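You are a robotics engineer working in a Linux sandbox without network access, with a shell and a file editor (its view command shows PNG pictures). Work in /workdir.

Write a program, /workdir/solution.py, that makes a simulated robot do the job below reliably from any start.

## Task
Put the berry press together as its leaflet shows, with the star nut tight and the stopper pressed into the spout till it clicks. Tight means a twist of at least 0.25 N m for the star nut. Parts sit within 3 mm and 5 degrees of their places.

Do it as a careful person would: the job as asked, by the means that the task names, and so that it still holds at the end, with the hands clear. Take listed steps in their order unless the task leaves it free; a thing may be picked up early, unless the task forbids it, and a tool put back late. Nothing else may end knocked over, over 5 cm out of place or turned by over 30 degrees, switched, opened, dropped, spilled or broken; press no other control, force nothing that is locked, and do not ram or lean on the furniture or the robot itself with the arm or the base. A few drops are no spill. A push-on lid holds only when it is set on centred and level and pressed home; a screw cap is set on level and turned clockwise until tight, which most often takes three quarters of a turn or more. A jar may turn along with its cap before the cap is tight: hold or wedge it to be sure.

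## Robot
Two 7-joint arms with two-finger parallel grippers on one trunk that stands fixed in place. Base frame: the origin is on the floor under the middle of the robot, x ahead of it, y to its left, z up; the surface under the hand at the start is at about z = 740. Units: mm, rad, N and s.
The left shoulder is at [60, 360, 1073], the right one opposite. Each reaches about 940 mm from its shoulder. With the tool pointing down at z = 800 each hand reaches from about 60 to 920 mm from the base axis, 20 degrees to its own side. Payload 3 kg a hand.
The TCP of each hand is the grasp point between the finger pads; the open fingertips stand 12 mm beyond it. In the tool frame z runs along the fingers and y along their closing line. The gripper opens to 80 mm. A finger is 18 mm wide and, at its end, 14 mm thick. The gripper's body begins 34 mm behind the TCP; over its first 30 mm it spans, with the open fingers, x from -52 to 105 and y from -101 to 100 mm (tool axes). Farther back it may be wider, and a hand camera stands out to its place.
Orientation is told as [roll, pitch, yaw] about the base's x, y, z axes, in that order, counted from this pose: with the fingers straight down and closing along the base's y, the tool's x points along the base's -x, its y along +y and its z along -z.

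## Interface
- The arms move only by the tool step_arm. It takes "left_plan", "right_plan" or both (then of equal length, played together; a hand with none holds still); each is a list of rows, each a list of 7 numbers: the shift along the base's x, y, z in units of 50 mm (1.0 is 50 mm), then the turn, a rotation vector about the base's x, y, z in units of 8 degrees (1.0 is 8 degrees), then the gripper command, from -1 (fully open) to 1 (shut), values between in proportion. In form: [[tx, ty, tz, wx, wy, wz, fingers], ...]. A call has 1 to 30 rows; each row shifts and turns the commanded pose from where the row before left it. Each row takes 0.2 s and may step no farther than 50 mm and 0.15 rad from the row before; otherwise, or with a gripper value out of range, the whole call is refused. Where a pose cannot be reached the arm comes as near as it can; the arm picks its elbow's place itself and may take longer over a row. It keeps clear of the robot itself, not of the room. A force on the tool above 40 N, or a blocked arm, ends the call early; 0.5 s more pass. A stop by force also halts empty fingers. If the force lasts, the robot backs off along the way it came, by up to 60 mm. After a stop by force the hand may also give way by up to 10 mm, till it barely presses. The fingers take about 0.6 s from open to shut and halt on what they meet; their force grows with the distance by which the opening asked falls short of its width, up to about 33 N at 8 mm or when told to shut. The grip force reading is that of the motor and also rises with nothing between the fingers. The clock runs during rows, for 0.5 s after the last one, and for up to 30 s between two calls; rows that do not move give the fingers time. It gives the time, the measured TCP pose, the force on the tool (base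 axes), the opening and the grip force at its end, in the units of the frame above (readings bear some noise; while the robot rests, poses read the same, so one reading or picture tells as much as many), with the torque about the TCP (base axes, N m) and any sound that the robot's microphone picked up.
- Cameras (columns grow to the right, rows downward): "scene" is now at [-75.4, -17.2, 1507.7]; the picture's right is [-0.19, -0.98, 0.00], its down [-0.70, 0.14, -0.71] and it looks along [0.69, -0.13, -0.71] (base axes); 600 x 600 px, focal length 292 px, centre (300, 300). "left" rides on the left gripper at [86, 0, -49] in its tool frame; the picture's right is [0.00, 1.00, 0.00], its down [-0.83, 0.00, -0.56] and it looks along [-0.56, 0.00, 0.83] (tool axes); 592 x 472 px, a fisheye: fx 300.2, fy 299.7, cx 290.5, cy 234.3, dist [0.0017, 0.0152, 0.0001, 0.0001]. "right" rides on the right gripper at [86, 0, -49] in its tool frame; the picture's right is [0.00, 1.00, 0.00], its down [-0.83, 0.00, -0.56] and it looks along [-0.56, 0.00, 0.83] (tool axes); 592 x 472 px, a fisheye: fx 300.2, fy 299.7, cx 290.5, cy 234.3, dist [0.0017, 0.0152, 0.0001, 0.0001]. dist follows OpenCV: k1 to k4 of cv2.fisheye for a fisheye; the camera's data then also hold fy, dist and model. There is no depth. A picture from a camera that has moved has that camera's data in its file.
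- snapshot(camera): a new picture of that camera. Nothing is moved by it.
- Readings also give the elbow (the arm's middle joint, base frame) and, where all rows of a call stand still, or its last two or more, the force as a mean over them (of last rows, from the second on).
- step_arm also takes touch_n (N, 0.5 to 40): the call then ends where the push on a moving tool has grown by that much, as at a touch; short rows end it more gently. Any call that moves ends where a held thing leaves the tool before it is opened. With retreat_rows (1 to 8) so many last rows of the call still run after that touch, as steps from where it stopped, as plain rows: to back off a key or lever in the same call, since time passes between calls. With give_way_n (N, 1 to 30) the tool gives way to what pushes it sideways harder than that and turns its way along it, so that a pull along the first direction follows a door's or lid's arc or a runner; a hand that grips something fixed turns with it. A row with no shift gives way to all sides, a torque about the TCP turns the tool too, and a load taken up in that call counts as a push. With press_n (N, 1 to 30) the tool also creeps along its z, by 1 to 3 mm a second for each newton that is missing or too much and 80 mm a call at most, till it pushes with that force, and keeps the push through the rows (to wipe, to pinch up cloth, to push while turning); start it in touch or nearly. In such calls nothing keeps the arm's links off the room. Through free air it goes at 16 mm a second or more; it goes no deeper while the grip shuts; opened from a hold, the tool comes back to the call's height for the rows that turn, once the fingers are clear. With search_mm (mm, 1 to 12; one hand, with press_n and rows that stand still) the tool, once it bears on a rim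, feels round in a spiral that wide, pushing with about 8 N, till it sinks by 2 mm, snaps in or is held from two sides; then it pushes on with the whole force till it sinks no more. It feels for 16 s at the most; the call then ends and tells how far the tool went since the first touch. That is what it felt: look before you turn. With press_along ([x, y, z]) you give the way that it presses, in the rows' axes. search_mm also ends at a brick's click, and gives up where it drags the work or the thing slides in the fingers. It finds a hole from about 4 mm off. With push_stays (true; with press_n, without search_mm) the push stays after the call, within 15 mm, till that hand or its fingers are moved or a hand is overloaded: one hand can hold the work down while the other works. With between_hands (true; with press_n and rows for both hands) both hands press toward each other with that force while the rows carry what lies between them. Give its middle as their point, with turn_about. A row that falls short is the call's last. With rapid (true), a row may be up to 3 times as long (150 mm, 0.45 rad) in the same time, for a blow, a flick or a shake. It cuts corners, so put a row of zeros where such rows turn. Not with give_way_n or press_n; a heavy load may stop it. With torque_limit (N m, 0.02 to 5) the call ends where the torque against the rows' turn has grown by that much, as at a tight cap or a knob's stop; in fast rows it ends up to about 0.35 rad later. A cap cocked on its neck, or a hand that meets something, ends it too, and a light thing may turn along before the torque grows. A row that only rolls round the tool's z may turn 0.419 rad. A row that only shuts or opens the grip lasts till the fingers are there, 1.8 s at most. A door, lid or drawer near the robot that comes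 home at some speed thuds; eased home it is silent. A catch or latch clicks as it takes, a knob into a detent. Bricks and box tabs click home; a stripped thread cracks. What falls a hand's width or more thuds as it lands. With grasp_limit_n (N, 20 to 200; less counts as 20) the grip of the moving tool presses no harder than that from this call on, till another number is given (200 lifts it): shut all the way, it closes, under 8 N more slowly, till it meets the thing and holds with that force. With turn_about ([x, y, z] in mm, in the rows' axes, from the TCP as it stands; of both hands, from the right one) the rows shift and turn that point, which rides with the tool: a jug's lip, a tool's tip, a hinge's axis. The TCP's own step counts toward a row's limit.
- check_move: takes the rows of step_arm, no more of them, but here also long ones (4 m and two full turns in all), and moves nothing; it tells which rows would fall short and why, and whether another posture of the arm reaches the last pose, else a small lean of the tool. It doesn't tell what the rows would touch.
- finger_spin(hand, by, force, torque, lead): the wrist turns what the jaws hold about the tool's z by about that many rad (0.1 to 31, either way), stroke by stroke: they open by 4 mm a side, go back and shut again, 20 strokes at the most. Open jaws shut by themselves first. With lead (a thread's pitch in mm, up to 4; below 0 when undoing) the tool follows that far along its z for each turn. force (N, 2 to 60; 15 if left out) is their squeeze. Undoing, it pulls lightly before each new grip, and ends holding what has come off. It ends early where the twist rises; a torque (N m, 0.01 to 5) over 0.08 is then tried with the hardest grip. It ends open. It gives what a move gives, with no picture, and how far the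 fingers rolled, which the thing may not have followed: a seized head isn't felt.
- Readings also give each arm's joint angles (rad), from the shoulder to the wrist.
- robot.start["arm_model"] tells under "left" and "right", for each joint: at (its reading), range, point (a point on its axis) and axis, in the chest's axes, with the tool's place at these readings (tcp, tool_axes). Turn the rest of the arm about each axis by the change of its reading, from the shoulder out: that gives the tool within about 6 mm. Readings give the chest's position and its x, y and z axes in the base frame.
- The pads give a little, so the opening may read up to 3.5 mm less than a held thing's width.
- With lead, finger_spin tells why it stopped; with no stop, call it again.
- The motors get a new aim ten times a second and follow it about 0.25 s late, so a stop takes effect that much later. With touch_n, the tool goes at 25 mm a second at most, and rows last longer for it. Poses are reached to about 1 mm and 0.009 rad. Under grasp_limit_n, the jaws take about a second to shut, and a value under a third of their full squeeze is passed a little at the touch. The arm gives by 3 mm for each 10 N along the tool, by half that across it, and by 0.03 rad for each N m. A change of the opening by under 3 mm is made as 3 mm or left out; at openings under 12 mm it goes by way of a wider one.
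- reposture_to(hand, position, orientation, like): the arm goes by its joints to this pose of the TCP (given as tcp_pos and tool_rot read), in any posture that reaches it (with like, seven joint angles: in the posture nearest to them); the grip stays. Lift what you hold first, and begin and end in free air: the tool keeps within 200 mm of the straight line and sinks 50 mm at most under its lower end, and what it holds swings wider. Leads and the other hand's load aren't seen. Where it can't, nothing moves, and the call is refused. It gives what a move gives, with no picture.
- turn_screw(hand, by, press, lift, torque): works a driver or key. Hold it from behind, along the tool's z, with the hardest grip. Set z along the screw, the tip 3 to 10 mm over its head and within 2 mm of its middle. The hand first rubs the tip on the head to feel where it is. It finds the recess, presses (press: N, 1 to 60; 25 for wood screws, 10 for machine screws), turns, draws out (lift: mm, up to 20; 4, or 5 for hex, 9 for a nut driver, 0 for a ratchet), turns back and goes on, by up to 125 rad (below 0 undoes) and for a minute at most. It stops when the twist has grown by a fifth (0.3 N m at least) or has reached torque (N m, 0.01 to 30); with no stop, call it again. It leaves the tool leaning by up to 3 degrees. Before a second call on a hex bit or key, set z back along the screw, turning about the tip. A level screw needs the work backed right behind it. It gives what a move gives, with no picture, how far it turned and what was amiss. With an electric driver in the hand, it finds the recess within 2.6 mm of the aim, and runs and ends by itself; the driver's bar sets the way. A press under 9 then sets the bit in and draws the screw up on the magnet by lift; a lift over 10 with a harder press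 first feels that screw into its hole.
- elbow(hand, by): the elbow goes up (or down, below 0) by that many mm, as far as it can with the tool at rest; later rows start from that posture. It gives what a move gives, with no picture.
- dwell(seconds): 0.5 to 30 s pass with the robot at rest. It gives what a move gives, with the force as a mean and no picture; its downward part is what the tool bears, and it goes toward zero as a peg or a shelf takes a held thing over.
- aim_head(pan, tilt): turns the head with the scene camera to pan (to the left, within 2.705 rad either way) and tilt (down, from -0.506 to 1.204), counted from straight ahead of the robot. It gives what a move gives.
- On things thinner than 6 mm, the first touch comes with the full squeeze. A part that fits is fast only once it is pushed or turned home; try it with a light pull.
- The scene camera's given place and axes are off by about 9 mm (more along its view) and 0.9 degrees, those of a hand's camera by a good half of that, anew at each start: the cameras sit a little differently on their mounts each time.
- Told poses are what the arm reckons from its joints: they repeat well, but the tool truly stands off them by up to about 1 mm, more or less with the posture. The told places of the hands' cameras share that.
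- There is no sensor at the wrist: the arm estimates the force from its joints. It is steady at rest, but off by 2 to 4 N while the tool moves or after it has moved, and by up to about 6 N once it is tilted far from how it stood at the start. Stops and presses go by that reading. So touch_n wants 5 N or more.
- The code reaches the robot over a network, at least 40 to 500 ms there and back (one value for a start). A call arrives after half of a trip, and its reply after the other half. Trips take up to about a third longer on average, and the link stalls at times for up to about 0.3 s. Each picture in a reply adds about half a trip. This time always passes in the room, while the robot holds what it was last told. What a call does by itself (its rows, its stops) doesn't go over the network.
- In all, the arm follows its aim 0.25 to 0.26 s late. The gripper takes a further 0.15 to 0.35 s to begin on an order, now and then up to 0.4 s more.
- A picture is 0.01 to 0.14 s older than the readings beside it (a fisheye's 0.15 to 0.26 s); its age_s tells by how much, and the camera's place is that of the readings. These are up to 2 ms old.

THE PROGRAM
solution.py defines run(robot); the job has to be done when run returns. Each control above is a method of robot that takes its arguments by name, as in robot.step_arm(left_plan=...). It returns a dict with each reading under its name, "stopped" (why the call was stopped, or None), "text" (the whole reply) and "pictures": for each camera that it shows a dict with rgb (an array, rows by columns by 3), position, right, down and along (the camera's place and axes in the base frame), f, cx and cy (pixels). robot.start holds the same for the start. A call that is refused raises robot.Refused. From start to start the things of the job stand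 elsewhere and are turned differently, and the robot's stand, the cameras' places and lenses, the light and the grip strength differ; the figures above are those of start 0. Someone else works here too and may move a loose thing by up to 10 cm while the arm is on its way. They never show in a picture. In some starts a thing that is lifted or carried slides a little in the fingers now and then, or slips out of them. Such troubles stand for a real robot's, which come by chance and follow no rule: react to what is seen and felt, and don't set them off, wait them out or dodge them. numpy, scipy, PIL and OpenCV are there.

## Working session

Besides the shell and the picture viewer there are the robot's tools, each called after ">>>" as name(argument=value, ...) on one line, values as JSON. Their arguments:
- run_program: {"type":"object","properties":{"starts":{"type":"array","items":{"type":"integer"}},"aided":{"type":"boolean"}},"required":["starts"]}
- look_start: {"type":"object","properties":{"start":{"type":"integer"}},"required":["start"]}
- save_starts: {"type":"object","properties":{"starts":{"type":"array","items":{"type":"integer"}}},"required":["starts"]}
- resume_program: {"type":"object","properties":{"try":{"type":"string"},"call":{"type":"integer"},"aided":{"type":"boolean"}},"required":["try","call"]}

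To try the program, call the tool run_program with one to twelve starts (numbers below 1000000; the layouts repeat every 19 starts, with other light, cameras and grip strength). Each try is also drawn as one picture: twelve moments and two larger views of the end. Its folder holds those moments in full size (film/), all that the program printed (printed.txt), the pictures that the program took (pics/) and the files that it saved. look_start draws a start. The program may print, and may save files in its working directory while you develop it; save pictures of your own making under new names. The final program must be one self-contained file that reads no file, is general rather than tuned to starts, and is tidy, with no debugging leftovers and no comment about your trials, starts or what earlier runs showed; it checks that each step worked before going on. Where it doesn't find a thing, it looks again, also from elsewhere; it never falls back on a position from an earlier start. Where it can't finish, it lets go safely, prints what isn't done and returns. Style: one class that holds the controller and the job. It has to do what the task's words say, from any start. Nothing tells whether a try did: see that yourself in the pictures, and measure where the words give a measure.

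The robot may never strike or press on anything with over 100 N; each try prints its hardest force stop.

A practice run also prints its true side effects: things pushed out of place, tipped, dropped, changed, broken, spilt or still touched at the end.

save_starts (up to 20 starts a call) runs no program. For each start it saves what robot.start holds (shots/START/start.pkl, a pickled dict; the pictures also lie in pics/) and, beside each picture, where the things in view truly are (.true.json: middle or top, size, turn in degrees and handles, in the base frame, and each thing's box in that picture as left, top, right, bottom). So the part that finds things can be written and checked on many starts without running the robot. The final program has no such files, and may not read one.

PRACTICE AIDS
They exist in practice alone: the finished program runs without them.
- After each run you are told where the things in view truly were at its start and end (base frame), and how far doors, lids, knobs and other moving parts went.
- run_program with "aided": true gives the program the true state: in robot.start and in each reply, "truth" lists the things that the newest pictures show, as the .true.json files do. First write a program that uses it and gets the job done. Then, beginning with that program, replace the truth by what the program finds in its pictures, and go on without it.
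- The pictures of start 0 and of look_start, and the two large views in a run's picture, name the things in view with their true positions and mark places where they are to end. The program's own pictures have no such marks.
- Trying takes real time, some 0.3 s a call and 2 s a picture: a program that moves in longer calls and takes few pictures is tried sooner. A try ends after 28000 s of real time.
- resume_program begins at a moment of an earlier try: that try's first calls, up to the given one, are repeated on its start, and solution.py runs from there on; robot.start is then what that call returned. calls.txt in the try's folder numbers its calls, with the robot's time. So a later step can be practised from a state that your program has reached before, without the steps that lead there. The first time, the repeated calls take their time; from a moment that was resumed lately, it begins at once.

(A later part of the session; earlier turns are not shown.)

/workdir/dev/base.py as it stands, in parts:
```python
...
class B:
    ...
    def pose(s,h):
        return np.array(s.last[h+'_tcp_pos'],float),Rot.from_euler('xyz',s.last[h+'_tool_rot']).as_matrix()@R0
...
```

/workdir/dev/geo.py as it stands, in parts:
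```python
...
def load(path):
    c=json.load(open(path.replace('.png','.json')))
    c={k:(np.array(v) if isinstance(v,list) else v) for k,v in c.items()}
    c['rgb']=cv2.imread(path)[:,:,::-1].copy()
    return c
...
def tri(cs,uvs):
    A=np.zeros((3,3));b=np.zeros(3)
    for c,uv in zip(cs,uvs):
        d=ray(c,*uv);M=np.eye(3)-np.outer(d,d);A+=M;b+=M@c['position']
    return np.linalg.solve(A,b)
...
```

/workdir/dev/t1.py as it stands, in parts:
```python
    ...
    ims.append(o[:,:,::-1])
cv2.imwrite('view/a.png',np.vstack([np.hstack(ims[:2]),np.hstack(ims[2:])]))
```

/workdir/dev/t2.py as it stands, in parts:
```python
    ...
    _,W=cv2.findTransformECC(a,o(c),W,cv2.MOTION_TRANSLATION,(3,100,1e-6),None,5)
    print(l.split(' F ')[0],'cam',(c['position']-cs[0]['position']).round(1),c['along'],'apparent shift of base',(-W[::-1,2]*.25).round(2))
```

```bash
cd /workdir; cat > dev/vis.py <<'EOF'
import numpy as np, cv2, json
from types import SimpleNamespace as NS
from scipy.spatial.transform import Rotation as Rot
from scipy.optimize import least_squares
CAM_AT=np.array([86.,0,-49.])
def mkview(c,cal=np.zeros(6)):
    v=NS(img=cv2.GaussianBlur(np.asarray(c['rgb'],np.float32),(0,0),0.6),rgb=c['rgb'],p0=np.array(c['position'],float),f=np.array([c['f'],c.get('fy',c['f'])]),c=np.array([c['cx'],c['cy']]),dist=c.get('dist') if c.get('model')=='fisheye' else None)
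    v.M0=Rot.from_matrix(np.array([c['right'],c['down'],c['along']],float)).as_matrix()
    return setcal(v,cal)
def setcal(v,cal):
    v.p=v.p0+v.M0.T@cal[:3]; v.M=Rot.from_rotvec(cal[3:6]/1000).as_matrix()@v.M0
    return v
def loadv(path,cal=np.zeros(6)):
    c=json.load(open(path.replace('.png','.json'))); c['rgb']=cv2.imread(path)[:,:,::-1].copy()
    return mkview(c,cal)
def project(v,P):
    q=(P-v.p)@v.M.T
    if v.dist is None: s=1/np.maximum(q[...,2],1e-3)
    else:
        r=np.hypot(q[...,0],q[...,1])+1e-9; t=np.arctan2(r,q[...,2]); t2=t*t; k=v.dist
        s=t*(1+t2*(k[0]+t2*(k[1]+t2*(k[2]+t2*k[3]))))/r
    return v.c+v.f*q[...,:2]*s[...,None]
def sample(img,uv):
    sh=uv.shape[:-1]; u=uv.reshape(-1,2).astype(np.float32); n=len(u); w=1000
    u=np.concatenate([u,np.zeros((-n%w,2),np.float32)]).reshape(-1,w,2)
    return cv2.remap(img,u,None,cv2.INTER_LINEAR,borderMode=cv2.BORDER_REPLICATE).reshape(-1,*img.shape[2:])[:n].reshape(sh+img.shape[2:])
def circle(c,r,n,a0=0,a1=2*np.pi):
    a=a0+(np.arange(n)+.5)/n*(a1-a0); e=np.stack([np.cos(a),np.sin(a),0*a],-1)
    return np.asarray(c)+r*e, np.stack([-e[:,1],e[:,0],0*a],-1)
def seg(a,b,n,m=0.15):
    a=np.asarray(a,float);b=np.asarray(b,float); t=np.linspace(m,1-m,n)[:,None]
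    return a+(b-a)*t, np.tile((b-a)/np.linalg.norm(b-a),(n,1))
def rz(a): return np.array([[np.cos(a),-np.sin(a),0],[np.sin(a),np.cos(a),0],[0,0,1]])
def find_edges(v,P,T,sign,reach):
    uv=project(v,P); t=project(v,P+0.3*T)-uv; t/=np.linalg.norm(t,axis=1,keepdims=True)+1e-9
    n=np.stack([-t[:,1],t[:,0]],1)
    s=np.arange(-reach-1.5,reach+1.6,0.5)
    g=uv[:,None,None]+s[None,:,None,None]*n[:,None,None]+np.array([-1.,0,1])[None,None,:,None]*t[:,None,None]
    prof=sample(v.img,g).mean(2); d=prof[:,2:]-prof[:,:-2]
    mag=np.where(sign[:,None]==0,np.sqrt((d**2).mean(-1)),np.maximum(d.mean(-1)*sign[:,None],0)); s=s[1:-1]
    peak=(mag[:,1:-1]>=mag[:,:-2])&(mag[:,1:-1]>mag[:,2:])
    sc=np.sqrt(mag[:,1:-1])*peak*np.exp(-.5*(s[1:-1]/reach)**2)
    k=sc.argmax(1)+1; i=np.arange(len(P)); a,b,c=mag[i,k-1],mag[i,k],mag[i,k+1]
    off=s[k]+0.25*(a-c)/np.minimum(a-2*b+c,-1e-6)
    w=np.clip((b-1)/4,0,1)*(sc.max(1)>0)
    return uv+np.where(w>0,off,0)[:,None]*n,n,w,b
def draw(v,Ps,s=3,pad=15,gain=1.5,extra=None):
    uv=project(v,Ps); lo=np.maximum(uv.min(0)-pad,0).astype(int); hi=np.minimum(uv.max(0)+pad,v.rgb.shape[1::-1]).astype(int)
    im=(255*np.clip(v.rgb[lo[1]:hi[1],lo[0]:hi[0],::-1]/255.*gain,0,1)**.8).astype(np.uint8)
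    im=cv2.resize(im,None,fx=s,fy=s,interpolation=cv2.INTER_CUBIC)
    for p in (uv-lo+.5)*s-.5: cv2.circle(im,tuple(int(round(x*4)) for x in p),4,(0,0,255),-1,cv2.LINE_AA,2)
    return cv2.rotate(im,cv2.ROTATE_180)
def tile(ims,cols,out='view/a.png'):
    H=max(i.shape[0] for i in ims);W=max(i.shape[1] for i in ims)
    ims=[np.pad(i,((0,H-i.shape[0]),(0,W-i.shape[1]),(0,0))) for i in ims]
    while len(ims)%cols: ims.append(ims[0]*0)
    cv2.imwrite(out,np.vstack([np.hstack(ims[i:i+cols]) for i in range(0,len(ims),cols)]))
def plan_view(v,c,z,half,res):
    g=np.arange(-half,half+1e-6,res); X,Y=np.meshgrid(c[0]+g,c[1]+g,indexing='ij')
    return sample(v.img,project(v,np.stack([X,Y,np.full_like(X,z)],-1))),g
EOF
cat > dev/t4.py <<'EOF'
import sys; sys.path.insert(0,'dev')
from vis import *
import pickle
names='zs ri ro hw zc ap zr rr rri zsp dsp rsp rh rb ztop rs'.split()
D0=dict(zs=780,ri=53.5,ro=66.5,hw=11.5,zc=781,ap=71.5,zr=777,rr=97.5,rri=91,zsp=773,dsp=113,rsp=14,rh=7.5,rb=97.5,ztop=924,rs=6)
def model(D,pose,v):
    out=[]; c=np.array([pose[0],pose[1],0]); R=rz(pose[2]); cam=R.T@(v.p0-c)
    for k in range(12):
        Q=rz(k*np.pi/6)
        cs=[(D['ri'],-D['hw']),(D['ro'],-D['hw']),(D['ro'],D['hw']),(D['ri'],D['hw'])]
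        for j in range(4):
            P,T=seg([*cs[j],D['zs']],[*cs[(j+1)%4],D['zs']],3 if j%2==0 else 5,0.25 if j%2==0 else 0.15); out.append((P@Q.T,T@Q.T,1,['side','outer','side','inner'][j]))
        P,T=seg([D['ap'],-19,D['zc']],[D['ap'],19,D['zc']],6); out.append((P@Q.T,T@Q.T,-1,'collar'))
    out.append((*circle([0,0,D['zr']],D['rr'],120),0,'rim'))
    out.append((*circle([0,0,D['zr']],D['rri'],120),1,'rimin'))
    out.append((*circle([-D['dsp'],0,D['zsp']],D['rsp'],24),0,'spout'))
    out.append((*circle([-D['dsp'],0,D['zsp']],D['rh'],16),1,'hole'))
    a=np.arctan2(cam[1],cam[0]); b=np.arccos(6/np.hypot(*cam[:2]))
    for s in (-1,1):
        e=D['rs']*np.array([np.cos(a+s*b),np.sin(a+s*b)])
        out.append((*seg([*e,785],[*e,920],25,0),0,'spindle'))
    out.append((*circle([0,0,D['ztop']],D['rs']-0.5,8,a+2,a+2*np.pi-2),0,'top'))
    return np.concatenate([o[0] for o in out])@R.T+c,np.concatenate([o[1] for o in out])@R.T,np.concatenate([np.full(len(o[0]),o[2]) for o in out]),np.concatenate([[o[3]]*len(o[0]) for o in out])
def coarse(v,S):
    o,g=plan_view(v,S,778,170,1.5); q=np.log(o+4); w=np.median(q.reshape(-1,3)[q[...,0].ravel()>np.median(q[...,0])],0); q=q-w
    m=((q[...,1]-q[...,0]>0.2)&(q[...,1]<-0.3)).astype(np.float32)
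    k=np.arange(-75,76)*1.5; r=np.hypot(k[:,None],k[None]); K=((r<97)&(r>75))*1.-((r>99)&(r<110))*1.
    s=cv2.filter2D(m,-1,K.astype(np.float32)); i,j=np.unravel_index(s.argmax(),s.shape); c=np.array([S[0]+g[i],S[1]+g[j]])
    best=(-1e9,)
    P,_=circle([0,0,780],60,360); a=(np.arange(360)+.5)/360*2*np.pi
    y=sample(v.img[...,1],project(v,P+[*c,0])); ph=np.angle(-(np.log(y+4)*np.exp(12j*a)).sum())/12
    return np.array([*c,ph])
def calib(vs,pose,D,free=(),cal=None,reaches=(6,4,2.5,1.5,1.5)):
    x=np.r_[pose[:2],pose[2]*100,np.zeros(6) if cal is None else cal,[D[k] for k in free]]
    def ev(x):
        d=dict(D,**dict(zip(free,x[9:])))
        return [(setcal(v,x[3:9]),model(d,[x[0],x[1],x[2]/100],v)) for v in vs]
    for reach in reaches:
        E=[find_edges(v,m[0],m[1],m[2],reach) for v,m in ev(x)]
        def res(x): return np.concatenate([((project(v,m[0])-e[0])*e[1]).sum(1)*e[2] for (v,m),e in zip(ev(x),E)]+[x[3:9]/20])
        x=least_squares(res,x,loss='cauchy',f_scale=reach/4,max_nfev=6).x
    ms=ev(x); r=res(x)[:-6]; lab=np.concatenate([m[3] for v,m in ms]); w=np.concatenate([e[2] for e in E])
    return x,r,lab,w,ms
if __name__=='__main__':
    out={}
    for s in range(10):
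        d='runs/007_start%d/'%s; S=np.array(open(d+'printed.txt').read().strip('[]\n ').split(),float)
        for h in ('left','right'):
            vs=[loadv(d+h+'_c%d.png'%k) for k in range(5)]
            ps=[coarse(v,S) for v in vs]
            # coarse camera offset from single-view fits
            A=np.concatenate([np.c_[np.eye(2),-v.M0.T[:2,:2]] for v in vs[:4]]); b=np.concatenate([p[:2] for p in ps[:4]])
            u=np.linalg.lstsq(A,b,rcond=None)[0]
            x,r,lab,w,ms=calib(vs,np.r_[u[:2],ps[0][2]],D0,cal=np.r_[u[2:],0,0,0,0])
            print(s,h,S,x.round(2),np.median(abs(r[w>.5])).round(2),(w>.5).mean().round(2)); out[s,h]=x
            if s==0 and h=='right': tile([draw(v,m[0]) for v,m in ms][1:],2)
    pickle.dump(out,open('dev/cal0.pkl','wb'))
EOF
python3 -c "import numpy as np; np.set_printoptions(suppress=True,linewidth=200); exec(open('dev/t4.py').read())"
```

```text
0 left [566. -50.] [559.67 -60.24   3.21  -1.78   5.48  11.17   3.89 -12.51  15.63] 0.6 0.9
0 right [566. -50.] [559.58 -58.9    1.22   3.14   7.47   6.72  -9.58 -11.67   8.93] 0.64 0.91
1 left [586. 134.] [608.38 139.18   4.61  -9.15  11.22   0.9   -8.2  -31.37  39.12] 0.76 0.83
1 right [586. 134.] [609.5  139.45  -2.06   3.02   3.66  12.48   4.79   6.18 -14.08] 0.67 0.9
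2 left [498.  82.] [510.58  88.84  -0.39   6.92   4.74   9.51  -5.98  -0.68 -18.3 ] 0.62 0.89
2 right [498.  82.] [509.65  89.3   -1.56   0.39   5.38  -4.09 -10.99   9.46 -11.51] 0.64 0.89
3 left [510. 146.] [510.75 139.65  -0.09  -5.44   1.61   6.8  -10.53   2.79   8.09] 0.65 0.91
3 right [510. 146.] [510.23 138.89   0.44   2.67   1.93  11.25  -6.37   0.55   6.09] 0.64 0.88
4 left [562.   2.] [559.94 -11.19   0.77  -5.98  -0.39   0.73   0.35  -8.09   5.4 ] 0.67 0.89
4 right [562.   2.] [557.94 -10.45 -10.6   19.46   4.53   0.34  -0.86  51.19 -86.15] 0.67 0.9
5 left [458.  22.] [460.42  40.14  -0.34  -0.99   2.2   -4.06 -10.95  -1.47   0.88] 0.6 0.9
5 right [458.  22.] [460.39  38.58  -0.92  -0.37   1.41   6.19   6.86  10.86  -8.69] 0.62 0.91
6 left [526.  42.] [511.1   40.37   0.92  -4.87   6.94  12.85  -7.3   -1.71 -10.56] 0.64 0.91
6 right [526.  42.] [509.64  39.12  -0.15  -2.89   4.82  -0.36  -8.95  -9.28   0.3 ] 0.63 0.91
7 left [470.  66.] [459.71  39.86   0.69   1.11   4.95  -4.72   0.14  -4.04   7.3 ] 0.57 0.89
7 right [470.  66.] [459.34  41.53   0.84  -5.47   2.09  -1.92  -2.19  -0.02   4.56] 0.63 0.9
8 left [526.  38.] [510.84  40.46   1.62   0.79   1.48  -1.34  -5.52   3.52  16.86] 0.64 0.89
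8 right [526.  38.] [511.2   39.33   0.6    2.1    2.48   4.34  -5.37   0.13   8.36] 0.6 0.9
9 left [562.   2.] [561.04 -10.31   2.61  -6.37   3.84   2.58 -11.52 -17.9   20.46] 0.66 0.9
9 right [562.   2.] [560.17 -10.44   1.35  -1.83   3.01   6.09 -15.43  -6.43   7.81] 0.58 0.9
```

View /workdir/view/a.png

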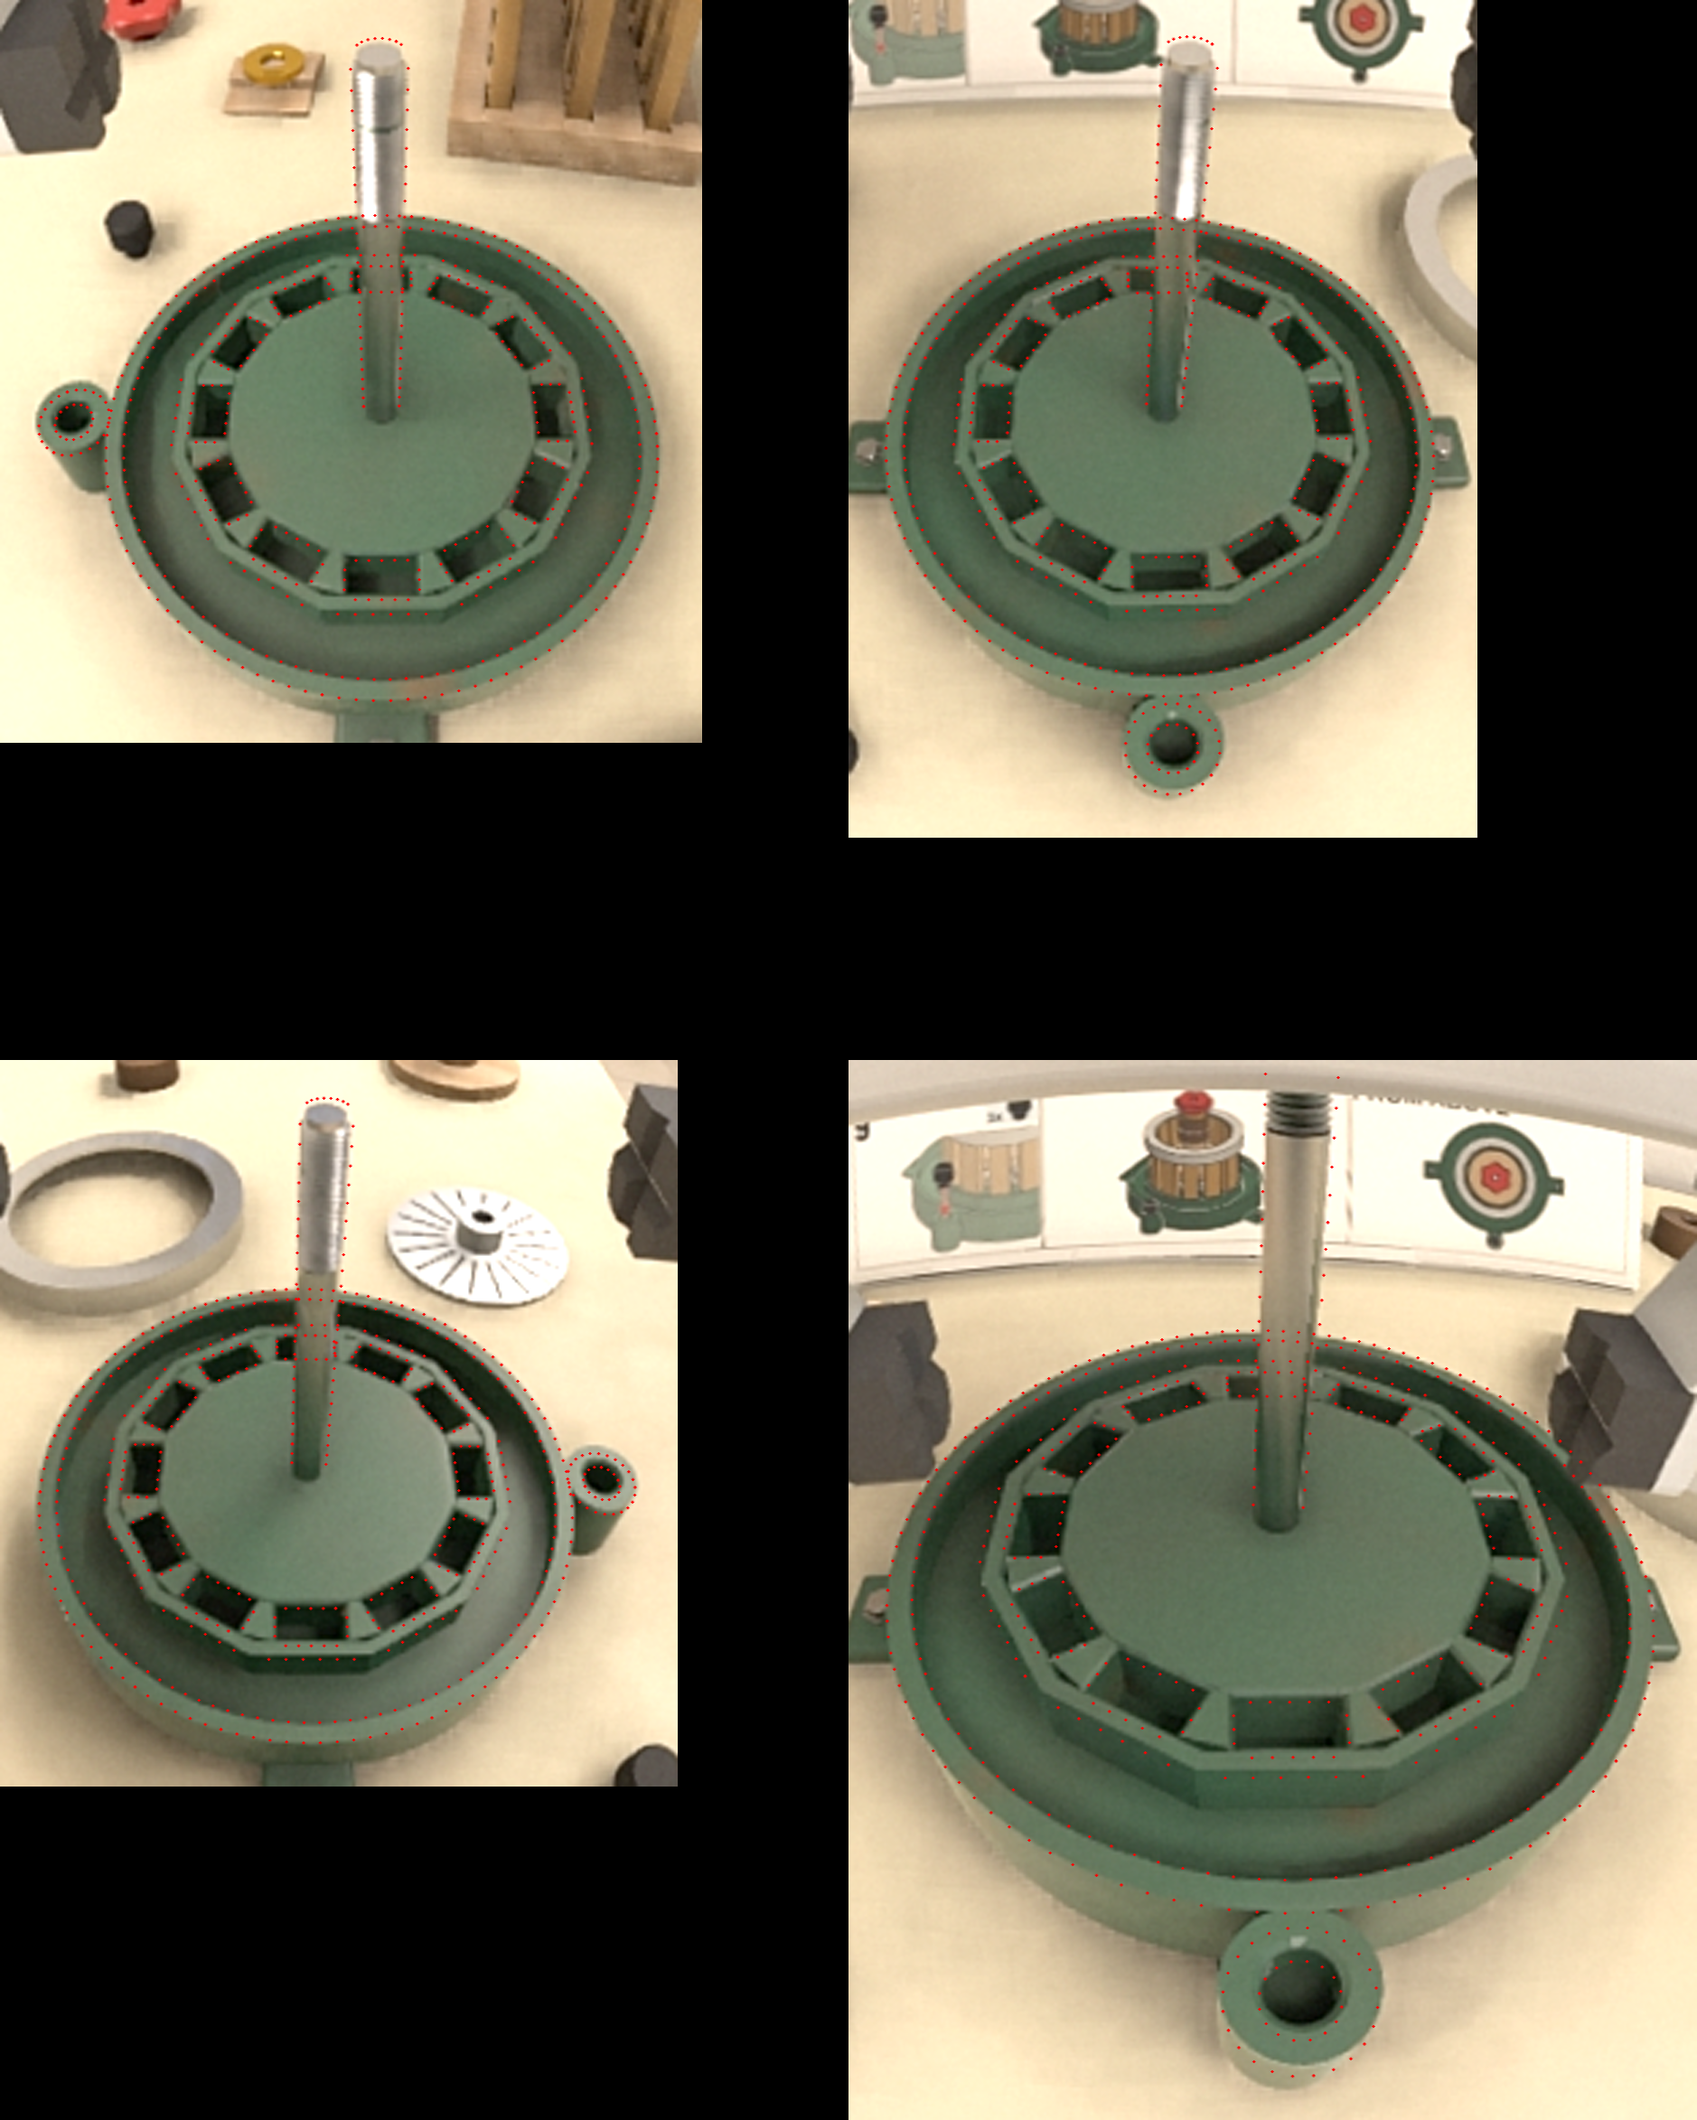

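```bash
cd /workdir; cat > dev/t5.py <<'EOF'
import sys; sys.path.insert(0,'dev')
from t4 import *
np.set_printoptions(suppress=True,linewidth=200)
d='runs/003_start0/'
cal=np.array([6.04,5.49,1.86,-3.24,-4.64,0.58])
vs=[loadv(d+n+'.png') for n in 'base0 base1 base2 base3 base4 base5 spin0 base6 spout0 spout1'.split()]+[loadv('runs/007_start0/right_c%d.png'%k) for k in range(5)]
D=dict(D0,zs=782,zc=783,ap=70.5,zr=778,zsp=775,ztop=924,rr=97,rri=91,rs=5.8,ro=66)
free=[n for n in names if n!='rb']
x,r,lab,w,ms=calib(vs,np.array([559.5,-59.5,0]),D,free,cal=cal,reaches=(3,3,2,2,1.5,1.5))
print(x[:9].round(2),dict(zip(free,x[9:].round(2).tolist())),np.median(abs(r[w>.5])))
D.update(zip(free,x[9:]))
X=[]
for s in range(10):
    d='runs/007_start%d/'%s; S=np.array(open(d+'printed.txt').read().strip('[]\n ').split(),float)
    for h in ('left','right'):
        vs=[loadv(d+h+'_c%d.png'%k) for k in range(5)]
        ps=[coarse(v,S) for v in vs]
        A=np.concatenate([np.c_[np.eye(2),-v.M0.T[:2,:2]] for v in vs[:4]]); b=np.concatenate([p[:2] for p in ps[:4]])
        u=np.linalg.lstsq(A,b,rcond=None)[0]
        x,r,lab,w,ms=calib(vs,np.r_[u[:2],ps[0][2]],D,cal=np.r_[u[2:],0,0,0,0],reaches=(8,6,4,3,2,1.5,1.5))
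        f2=[f for f in free if f!='zc']
        y=calib(vs,np.r_[x[:2],x[2]/100],D,f2,cal=x[3:9],reaches=(2,1.5))[0]; X.append(y[9:])
        print(s,h,x.round(2),np.median(abs(r[w>.5])).round(2),(w>.5).mean().round(2),y[:3].round(2))
print(f2); print(np.median(X,0).round(2)); print(np.std(X,0).round(2))
EOF
python3 dev/t5.py
```

```text
[559.4  -58.9    0.02   5.03   4.9    2.24  -2.31  -5.27  -1.32] {'zs': 779.69, 'ri': 53.47, 'ro': 66.7, 'hw': 11.55, 'zc': 780.63, 'ap': 71.66, 'zr': 776.36, 'rr': 99.85, 'rri': 93.6, 'zsp': 776.3, 'dsp': 113.95, 'rsp': 14.91, 'rh': 7.58, 'ztop': 923.84, 'rs': 5.75} 0.24958423053076786
0 left [559.44 -60.37   1.28   0.93   2.49   6.85  11.87  -2.56  -2.05] 0.2 0.94 [559.45 -60.34   1.36]
0 right [559.52 -58.97  -0.01   5.09   4.95   2.24  -2.58  -4.73  -1.34] 0.2 0.95 [559.51 -58.95   0.03]
1 left [609.42 140.01   6.09 -10.47   8.86  -2.67  -1.3  -36.16  51.  ] 0.37 0.86 [609.61 140.08   5.95]
1 right [609.31 140.86   0.33   1.17   0.06   8.24  12.62  -2.57   3.2 ] 0.39 0.93 [608.92 140.67   0.42]
2 left [511.34  89.21  -1.05   8.41   1.58   6.48   4.06   3.75 -23.9 ] 0.24 0.94 [511.31  89.16  -1.2 ]
2 right [510.08  89.35  -2.21   1.64   1.83  -8.29  -1.11  13.81 -16.67] 0.29 0.93 [510.05  89.34  -2.19]
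3 left [511.04 139.77  -0.18  -5.12  -1.42   3.    -2.03   4.42   7.69] 0.25 0.95 [511.02 139.79  -0.1 ]
3 right [510.2  138.99  -1.76   6.05  -1.39   7.19   3.28  11.61 -12.07] 0.2 0.93 [510.19 138.98  -1.85]
4 left [559.74 -11.27  -0.81  -2.27  -1.14  -3.98   2.08   3.9   -7.9 ] 0.33 0.94 [559.75 -11.22  -0.87]
4 right [558.03 -10.62 -10.6   20.02   1.08  -3.94   9.69  51.05 -84.99] 0.47 0.94 [557.85 -10.47 -10.88]
5 left [460.6   40.47   0.03  -1.16  -1.15  -8.27  -2.06  -1.06   1.91] 0.23 0.95 [460.56  40.42   0.03]
5 right [460.5   39.16   0.06  -1.7   -1.49   1.85  14.78   6.36  -0.82] 0.21 0.96 [460.47  39.11  -0.02]
6 left [510.81  40.42   0.83  -4.13   3.59   8.78   2.33   2.14 -10.66] 0.21 0.96 [510.83  40.42   0.86]
6 right [509.65  39.37  -0.59  -1.28   1.99  -4.69  -0.99  -3.68  -2.7 ] 0.19 0.95 [509.66  39.37  -0.59]
7 left [459.38  39.47   0.45   2.6    1.74  -9.29   8.11   1.16   6.3 ] 0.25 0.94 [459.45  39.69   0.42]
7 right [458.7   41.31  -0.88  -2.46  -1.19  -6.69   6.19  10.22 -10.86] 0.2 0.95 [458.71  41.34  -0.82]
8 left [510.59  40.49   0.85   2.24  -1.36  -5.99   1.71   8.97   8.9 ] 0.29 0.94 [510.59  40.5    0.91]
8 right [511.05  39.61  -0.53   4.42  -0.62   0.07   2.9    8.1   -1.38] 0.31 0.95 [511.06  39.56  -0.31]
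9 left [560.87 -10.49   1.25  -4.52   0.89  -2.5   -3.56 -10.74   8.23] 0.22 0.95 [560.85 -10.53   1.14]
9 right [560.21 -10.62   0.55  -1.06  -0.07   1.94  -7.26  -4.     0.77] 0.32 0.94 [560.15 -10.52   0.79]
['zs', 'ri', 'ro', 'hw', 'ap', 'zr', 'rr', 'rri', 'zsp', 'dsp', 'rsp', 'rh', 'ztop', 'rs']
[779.58  53.32  66.59  11.54  71.47 776.18  99.56  93.33 776.22 113.69  14.78   7.54 923.61   5.73]
[0.24 0.3  0.36 0.09 0.41 0.17 0.54 0.52 0.34 0.68 0.1  0.12 1.88 0.1 ]
```

```bash
cd /workdir
cat > dev/t6.py <<'EOF'
import sys; sys.path.insert(0,'dev')
from t4 import *
np.set_printoptions(suppress=True,linewidth=200)
D=dict(zs=779.5,ri=53.4,ro=66.6,hw=11.55,zc=780.3,ap=71.5,zr=776,rr=99.75,rri=93.6,zsp=776,dsp=114,rsp=14.8,rh=7.55,rb=97.5,ztop=923.7,rs=5.73)
def calib(vs,x,reaches):
    def ev(x): return [(setcal(v,x[3:9]),model(D,[x[0],x[1],x[2]/1000],v)) for v in vs]
    for reach in reaches:
        ms=ev(x); E=[find_edges(v,m[0],m[1],m[2],reach) for v,m in ms]
        w0=np.concatenate([e[2]*(e[0][:,1]<410)*(e[0][:,1]>5)*(np.hypot(*(e[0]-v.c).T)<310) for e,v in zip(E,vs)])
        def res(x): return np.concatenate([((project(v,m[0])-e[0])*e[1]).sum(1) for (v,m),e in zip(ev(x),E)])
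        r=res(x); J=np.stack([(res(x+d*0.05)-r)/0.05 for d in np.eye(9)],1); dx=np.zeros(9)
        pr=np.r_[0,0,0,np.ones(6)*.05]
        for _ in range(8):
            w=w0/(1+((r+J@dx)/(reach/3))**2)
            dx=-np.linalg.solve(J.T@(J*w[:,None])+np.diag(pr),J.T@(w*r)+pr*x)
        x=x+dx
    return x,r,w0
if __name__=='__main__':
  out={}
  for s in range(10):
    d='runs/007_start%d/'%s; S=np.array(open(d+'printed.txt').read().strip('[]\n ').split(),float)
    for h in ('left','right'):
        vs=[loadv(d+h+'_%s.png'%k) for k in 'c0 c1 c2 c3 c4 s0 s1'.split()]
        ps=[coarse(v,S) for v in vs[:4]]
        A=np.concatenate([np.c_[np.eye(2),-v.M0.T[:2,:2]] for v in vs[:4]]); b=np.concatenate([p[:2] for p in ps[:4]])
        u=np.linalg.lstsq(A,b,rcond=None)[0]
        x,r,w=calib(vs,np.r_[u[:2],ps[0][2]*1000,u[2:],0,0,0,0],(8,8,6,4,3,2,1.5,1.5)); out[s,h]=x
        print(s,h,x.round(2),np.median(abs(r[w>.5])).round(2),(w>.5).mean().round(2))
  pickle.dump(out,open('dev/cal0.pkl','wb'))
EOF
python3 dev/t6.py
```

```text
0 left [559.3  -60.31   0.14   3.03   2.59   7.12  11.09   4.97 -12.42] 0.23 0.94
0 right [559.54 -58.95   1.22   5.11   4.96   2.67  -3.16  -4.57  -0.22] 0.21 0.95
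1 left [609.6  138.47   0.44  -1.23   7.55  -2.35   2.03  -3.31  -0.46] 0.4 0.88
1 right [609.44 140.77   0.69   1.66   1.11   8.45   8.54  -1.1    0.13] 0.35 0.92
2 left [511.25  89.28  -5.2    7.57   1.36   6.88   4.17   0.83 -19.22] 0.25 0.93
2 right [509.81  89.65   1.77  -2.24   1.38  -7.9    0.04   0.96   3.12] 0.34 0.93
3 left [511.07 139.79   0.24  -5.41  -1.16   3.35  -3.46   3.43   9.72] 0.23 0.95
3 right [510.23 139.03  -0.11   3.29  -1.77   7.52   3.78   1.95   2.75] 0.24 0.92
4 left [559.78 -11.34  -4.76  -3.39  -1.28  -3.44   1.97  -0.01  -4.94] 0.37 0.94
4 right [559.2  -11.05   0.39   2.07   0.81  -4.95   6.22 -10.45   0.88] 0.36 0.88
5 left [460.6   40.5    2.07  -1.31  -0.54  -8.05  -4.7   -1.59   3.94] 0.26 0.95
5 right [460.57  39.16  -1.61  -1.03  -0.77   2.19  11.71   8.77  -2.08] 0.25 0.95
6 left [510.81  40.51  -0.54  -3.14   3.56   9.18   1.86   5.64 -18.58] 0.22 0.95
6 right [509.66  39.29   0.27  -2.2    1.95  -4.29  -1.28  -6.75   2.45] 0.2 0.94
7 left [459.29  39.51  -2.51   3.     2.51  -8.96   5.09   2.35  -0.39] 0.32 0.94
7 right [458.9   41.3   -1.86  -3.42  -0.99  -6.32   5.07   7.16  -4.96] 0.28 0.94
8 left [510.68  40.51   1.31   2.64  -1.14  -5.56   0.51  10.1    1.93] 0.33 0.93
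8 right [510.97  39.5   -0.48   3.15  -0.81   0.16   3.14   3.96   1.61] 0.32 0.94
9 left [560.65 -10.48  -2.07  -2.02   0.57  -2.23  -3.01  -2.28  -3.58] 0.27 0.96
9 right [560.11 -10.65   0.76  -0.65  -0.26   2.26  -7.05  -2.71  -3.51] 0.3 0.92
```

```bash
cd /workdir; cat > dev/t7.py <<'EOF'
import sys; sys.path.insert(0,'dev')
from vis import *
np.set_printoptions(suppress=True,linewidth=200)
cal=pickle.load(open('dev/cal0.pkl','rb')) if 0 else __import__('pickle').load(open('dev/cal0.pkl','rb'))
d='runs/003_start0/'
def fit(names,h,c,circ,reaches=(8,6,4,3,2,1.5)):
    vs=[loadv(d+n+'.png',cal[0,h][3:]) for n in names]
    x=np.r_[c,np.ravel([k[:2] for k in circ])].astype(float); x0=x.copy()
    def mod(x,v):
        a=np.arctan2(v.p[1]-x[1],v.p[0]-x[0]); o=[]
        for i,k in enumerate(circ):
            r,z=x[2+2*i:4+2*i]
            o.append(circle([x[0],x[1],740+z],r,50,*{'a':(0,2*np.pi),'n':(a-1.2,a+1.2),'f':(a+1.8,a+2*np.pi-1.8)}[k[2]]))
        return np.concatenate([q[0] for q in o]),np.concatenate([q[1] for q in o])
    for reach in reaches:
        E=[find_edges(v,*mod(x,v),np.zeros(50*len(circ)),reach) for v in vs]
        res=lambda x:np.concatenate([((project(v,mod(x,v)[0])-e[0])*e[1]).sum(1)*e[2] for v,e in zip(vs,E)]+[(x-x0)*.05])
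        x=least_squares(res,x,loss='cauchy',f_scale=reach/3).x
    print(names[0],x[:2].round(1),x[2:].reshape(-1,2).round(1).tolist(),np.median(abs(res(x))).round(2))
    return [draw(v,mod(x,v)[0],s=2 if circ[0][0]<60 else 1.4,pad=25,gain=1.4) for v in vs[:2]]
ims=[]
ims+=fit(['disc0','disc1'],'right',[462,-237],[(50,5,'a'),(50,0,'n'),(13,21,'a'),(6.5,21,'a'),(13,5,'n')])
ims+=fit(['pl0','pl1'],'right',[441,-451],[(49,12,'a'),(49,0,'n'),(16,52,'a'),(6.5,52,'a'),(16,12,'n')])
ims+=fit(['sp0','sp1'],'right',[665,-433],[(23,22,'a'),(23,0,'n'),(8,22,'a')])
ims+=fit(['hoop0','hoop1'],'right',[663,-254],[(73,19,'a'),(55,19,'a'),(73,0,'n'),(55,15,'f')])
from geo import load,tri
from ba import corr
f=lambda u,v:(591-u,471-v)
def T(a,b,ua,ub):
    cs=[]
    for n in (a,b):
        v=loadv(d+n+'.png',cal[0,'left'][3:]); c=load(d+n+'.png'); c['position']=v.p; c['right'],c['down'],c['along']=v.M; cs.append(c)
    p=tri(cs,[f(*ua),f(*ub)]); print(a,p.round(1)); return p
p=T('wash0','wash1',(1508-1184,237),(324,700-472))
ims+=fit(['wash0','wash1'],'left',p[:2],[(18,p[2]-740,'a'),(18,p[2]-745,'n'),(7,p[2]-740,'a')])
p=T('stop0','stop1',(334,1182-944),(925-592,1169-944))
ims+=fit(['stop1','stop0'],'left',p[:2],[(11,p[2]-740,'f'),(11,p[2]-756,'n')],(5,4,3,2))
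ims+=fit(['stop1'],'left',p[:2],[(7,0,'n')],(5,4,3,2))
p=T('nut0','nut1',(927-592,697-472),(1521-1184,692-472))
v=loadv(d+'nut0.png',cal[0,'left'][3:]); o,g=plan_view(v,p,p[2],40,0.2); o=o[::-1,::-1,::-1].astype(np.uint8).copy(); ims.append(o)
m=(o[...,2]>1.8*o[...,1].astype(float)); a=np.radians(np.arange(0,360,5)); 
print([round(0.2*max(k for k in range(199) if m[int(200+k*np.sin(t)),int(200+k*np.cos(t))]),1) for t in a])
tile(ims,4)
EOF
python3 dev/t7.py
```

```text
disc0 [ 462.  -236.4] [[49.9, 5.3], [50.0, 0.5], [13.0, 21.3], [6.4, 21.3], [12.9, 5.2]] 0.22
pl0 [ 440.5 -449.6] [[48.6, 12.9], [48.7, 1.1], [16.9, 52.6], [6.4, 52.6], [16.9, 12.8]] 0.11
sp0 [ 664.8 -431.5] [[22.9, 22.2], [22.8, 0.2], [6.4, 20.3]] 0.21
hoop0 [ 662.5 -252.4] [[72.9, 19.1], [56.8, 19.1], [73.0, 0.2], [57.0, 15.9]] 0.11
wash0 [496.6 184.1 760.3]
wash0 [497.5 183.7] [[17.9, 20.0], [17.8, 15.0], [6.3, 19.2]] 0.22
stop0 [440.8  53.6 766.6]
stop1 [441.8  53.3] [[10.2, 25.9], [10.7, 11.0]] 0.16
stop1 [441.3  53.5] [[5.7, 0.7]] 0.05
nut0 [402.5 254.3 765.7]
[24.6, 25.8, 27.0, 27.4, 27.4, 26.8, 25.8, 25.2, 24.4, 24.2, 24.4, 25.4, 26.6, 27.8, 28.8, 29.6, 29.8, 29.2, 28.0, 27.0, 26.6, 26.8, 27.6, 28.8, 29.2, 29.2, 29.2, 28.4, 27.8, 26.6, 25.4, 24.4, 24.0, 24.6, 25.2, 26.0, 27.0, 27.4, 27.4, 26.8, 25.6, 24.6, 23.6, 22.6, 22.4, 22.6, 23.2, 24.0, 25.0, 25.8, 25.8, 25.8, 25.2, 24.2, 23.4, 22.2, 21.8, 21.8, 22.2, 23.2, 24.2, 25.2, 25.8, 26.0, 25.4, 24.8, 24.0, 23.0, 22.4, 22.2, 22.6, 23.4]
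```

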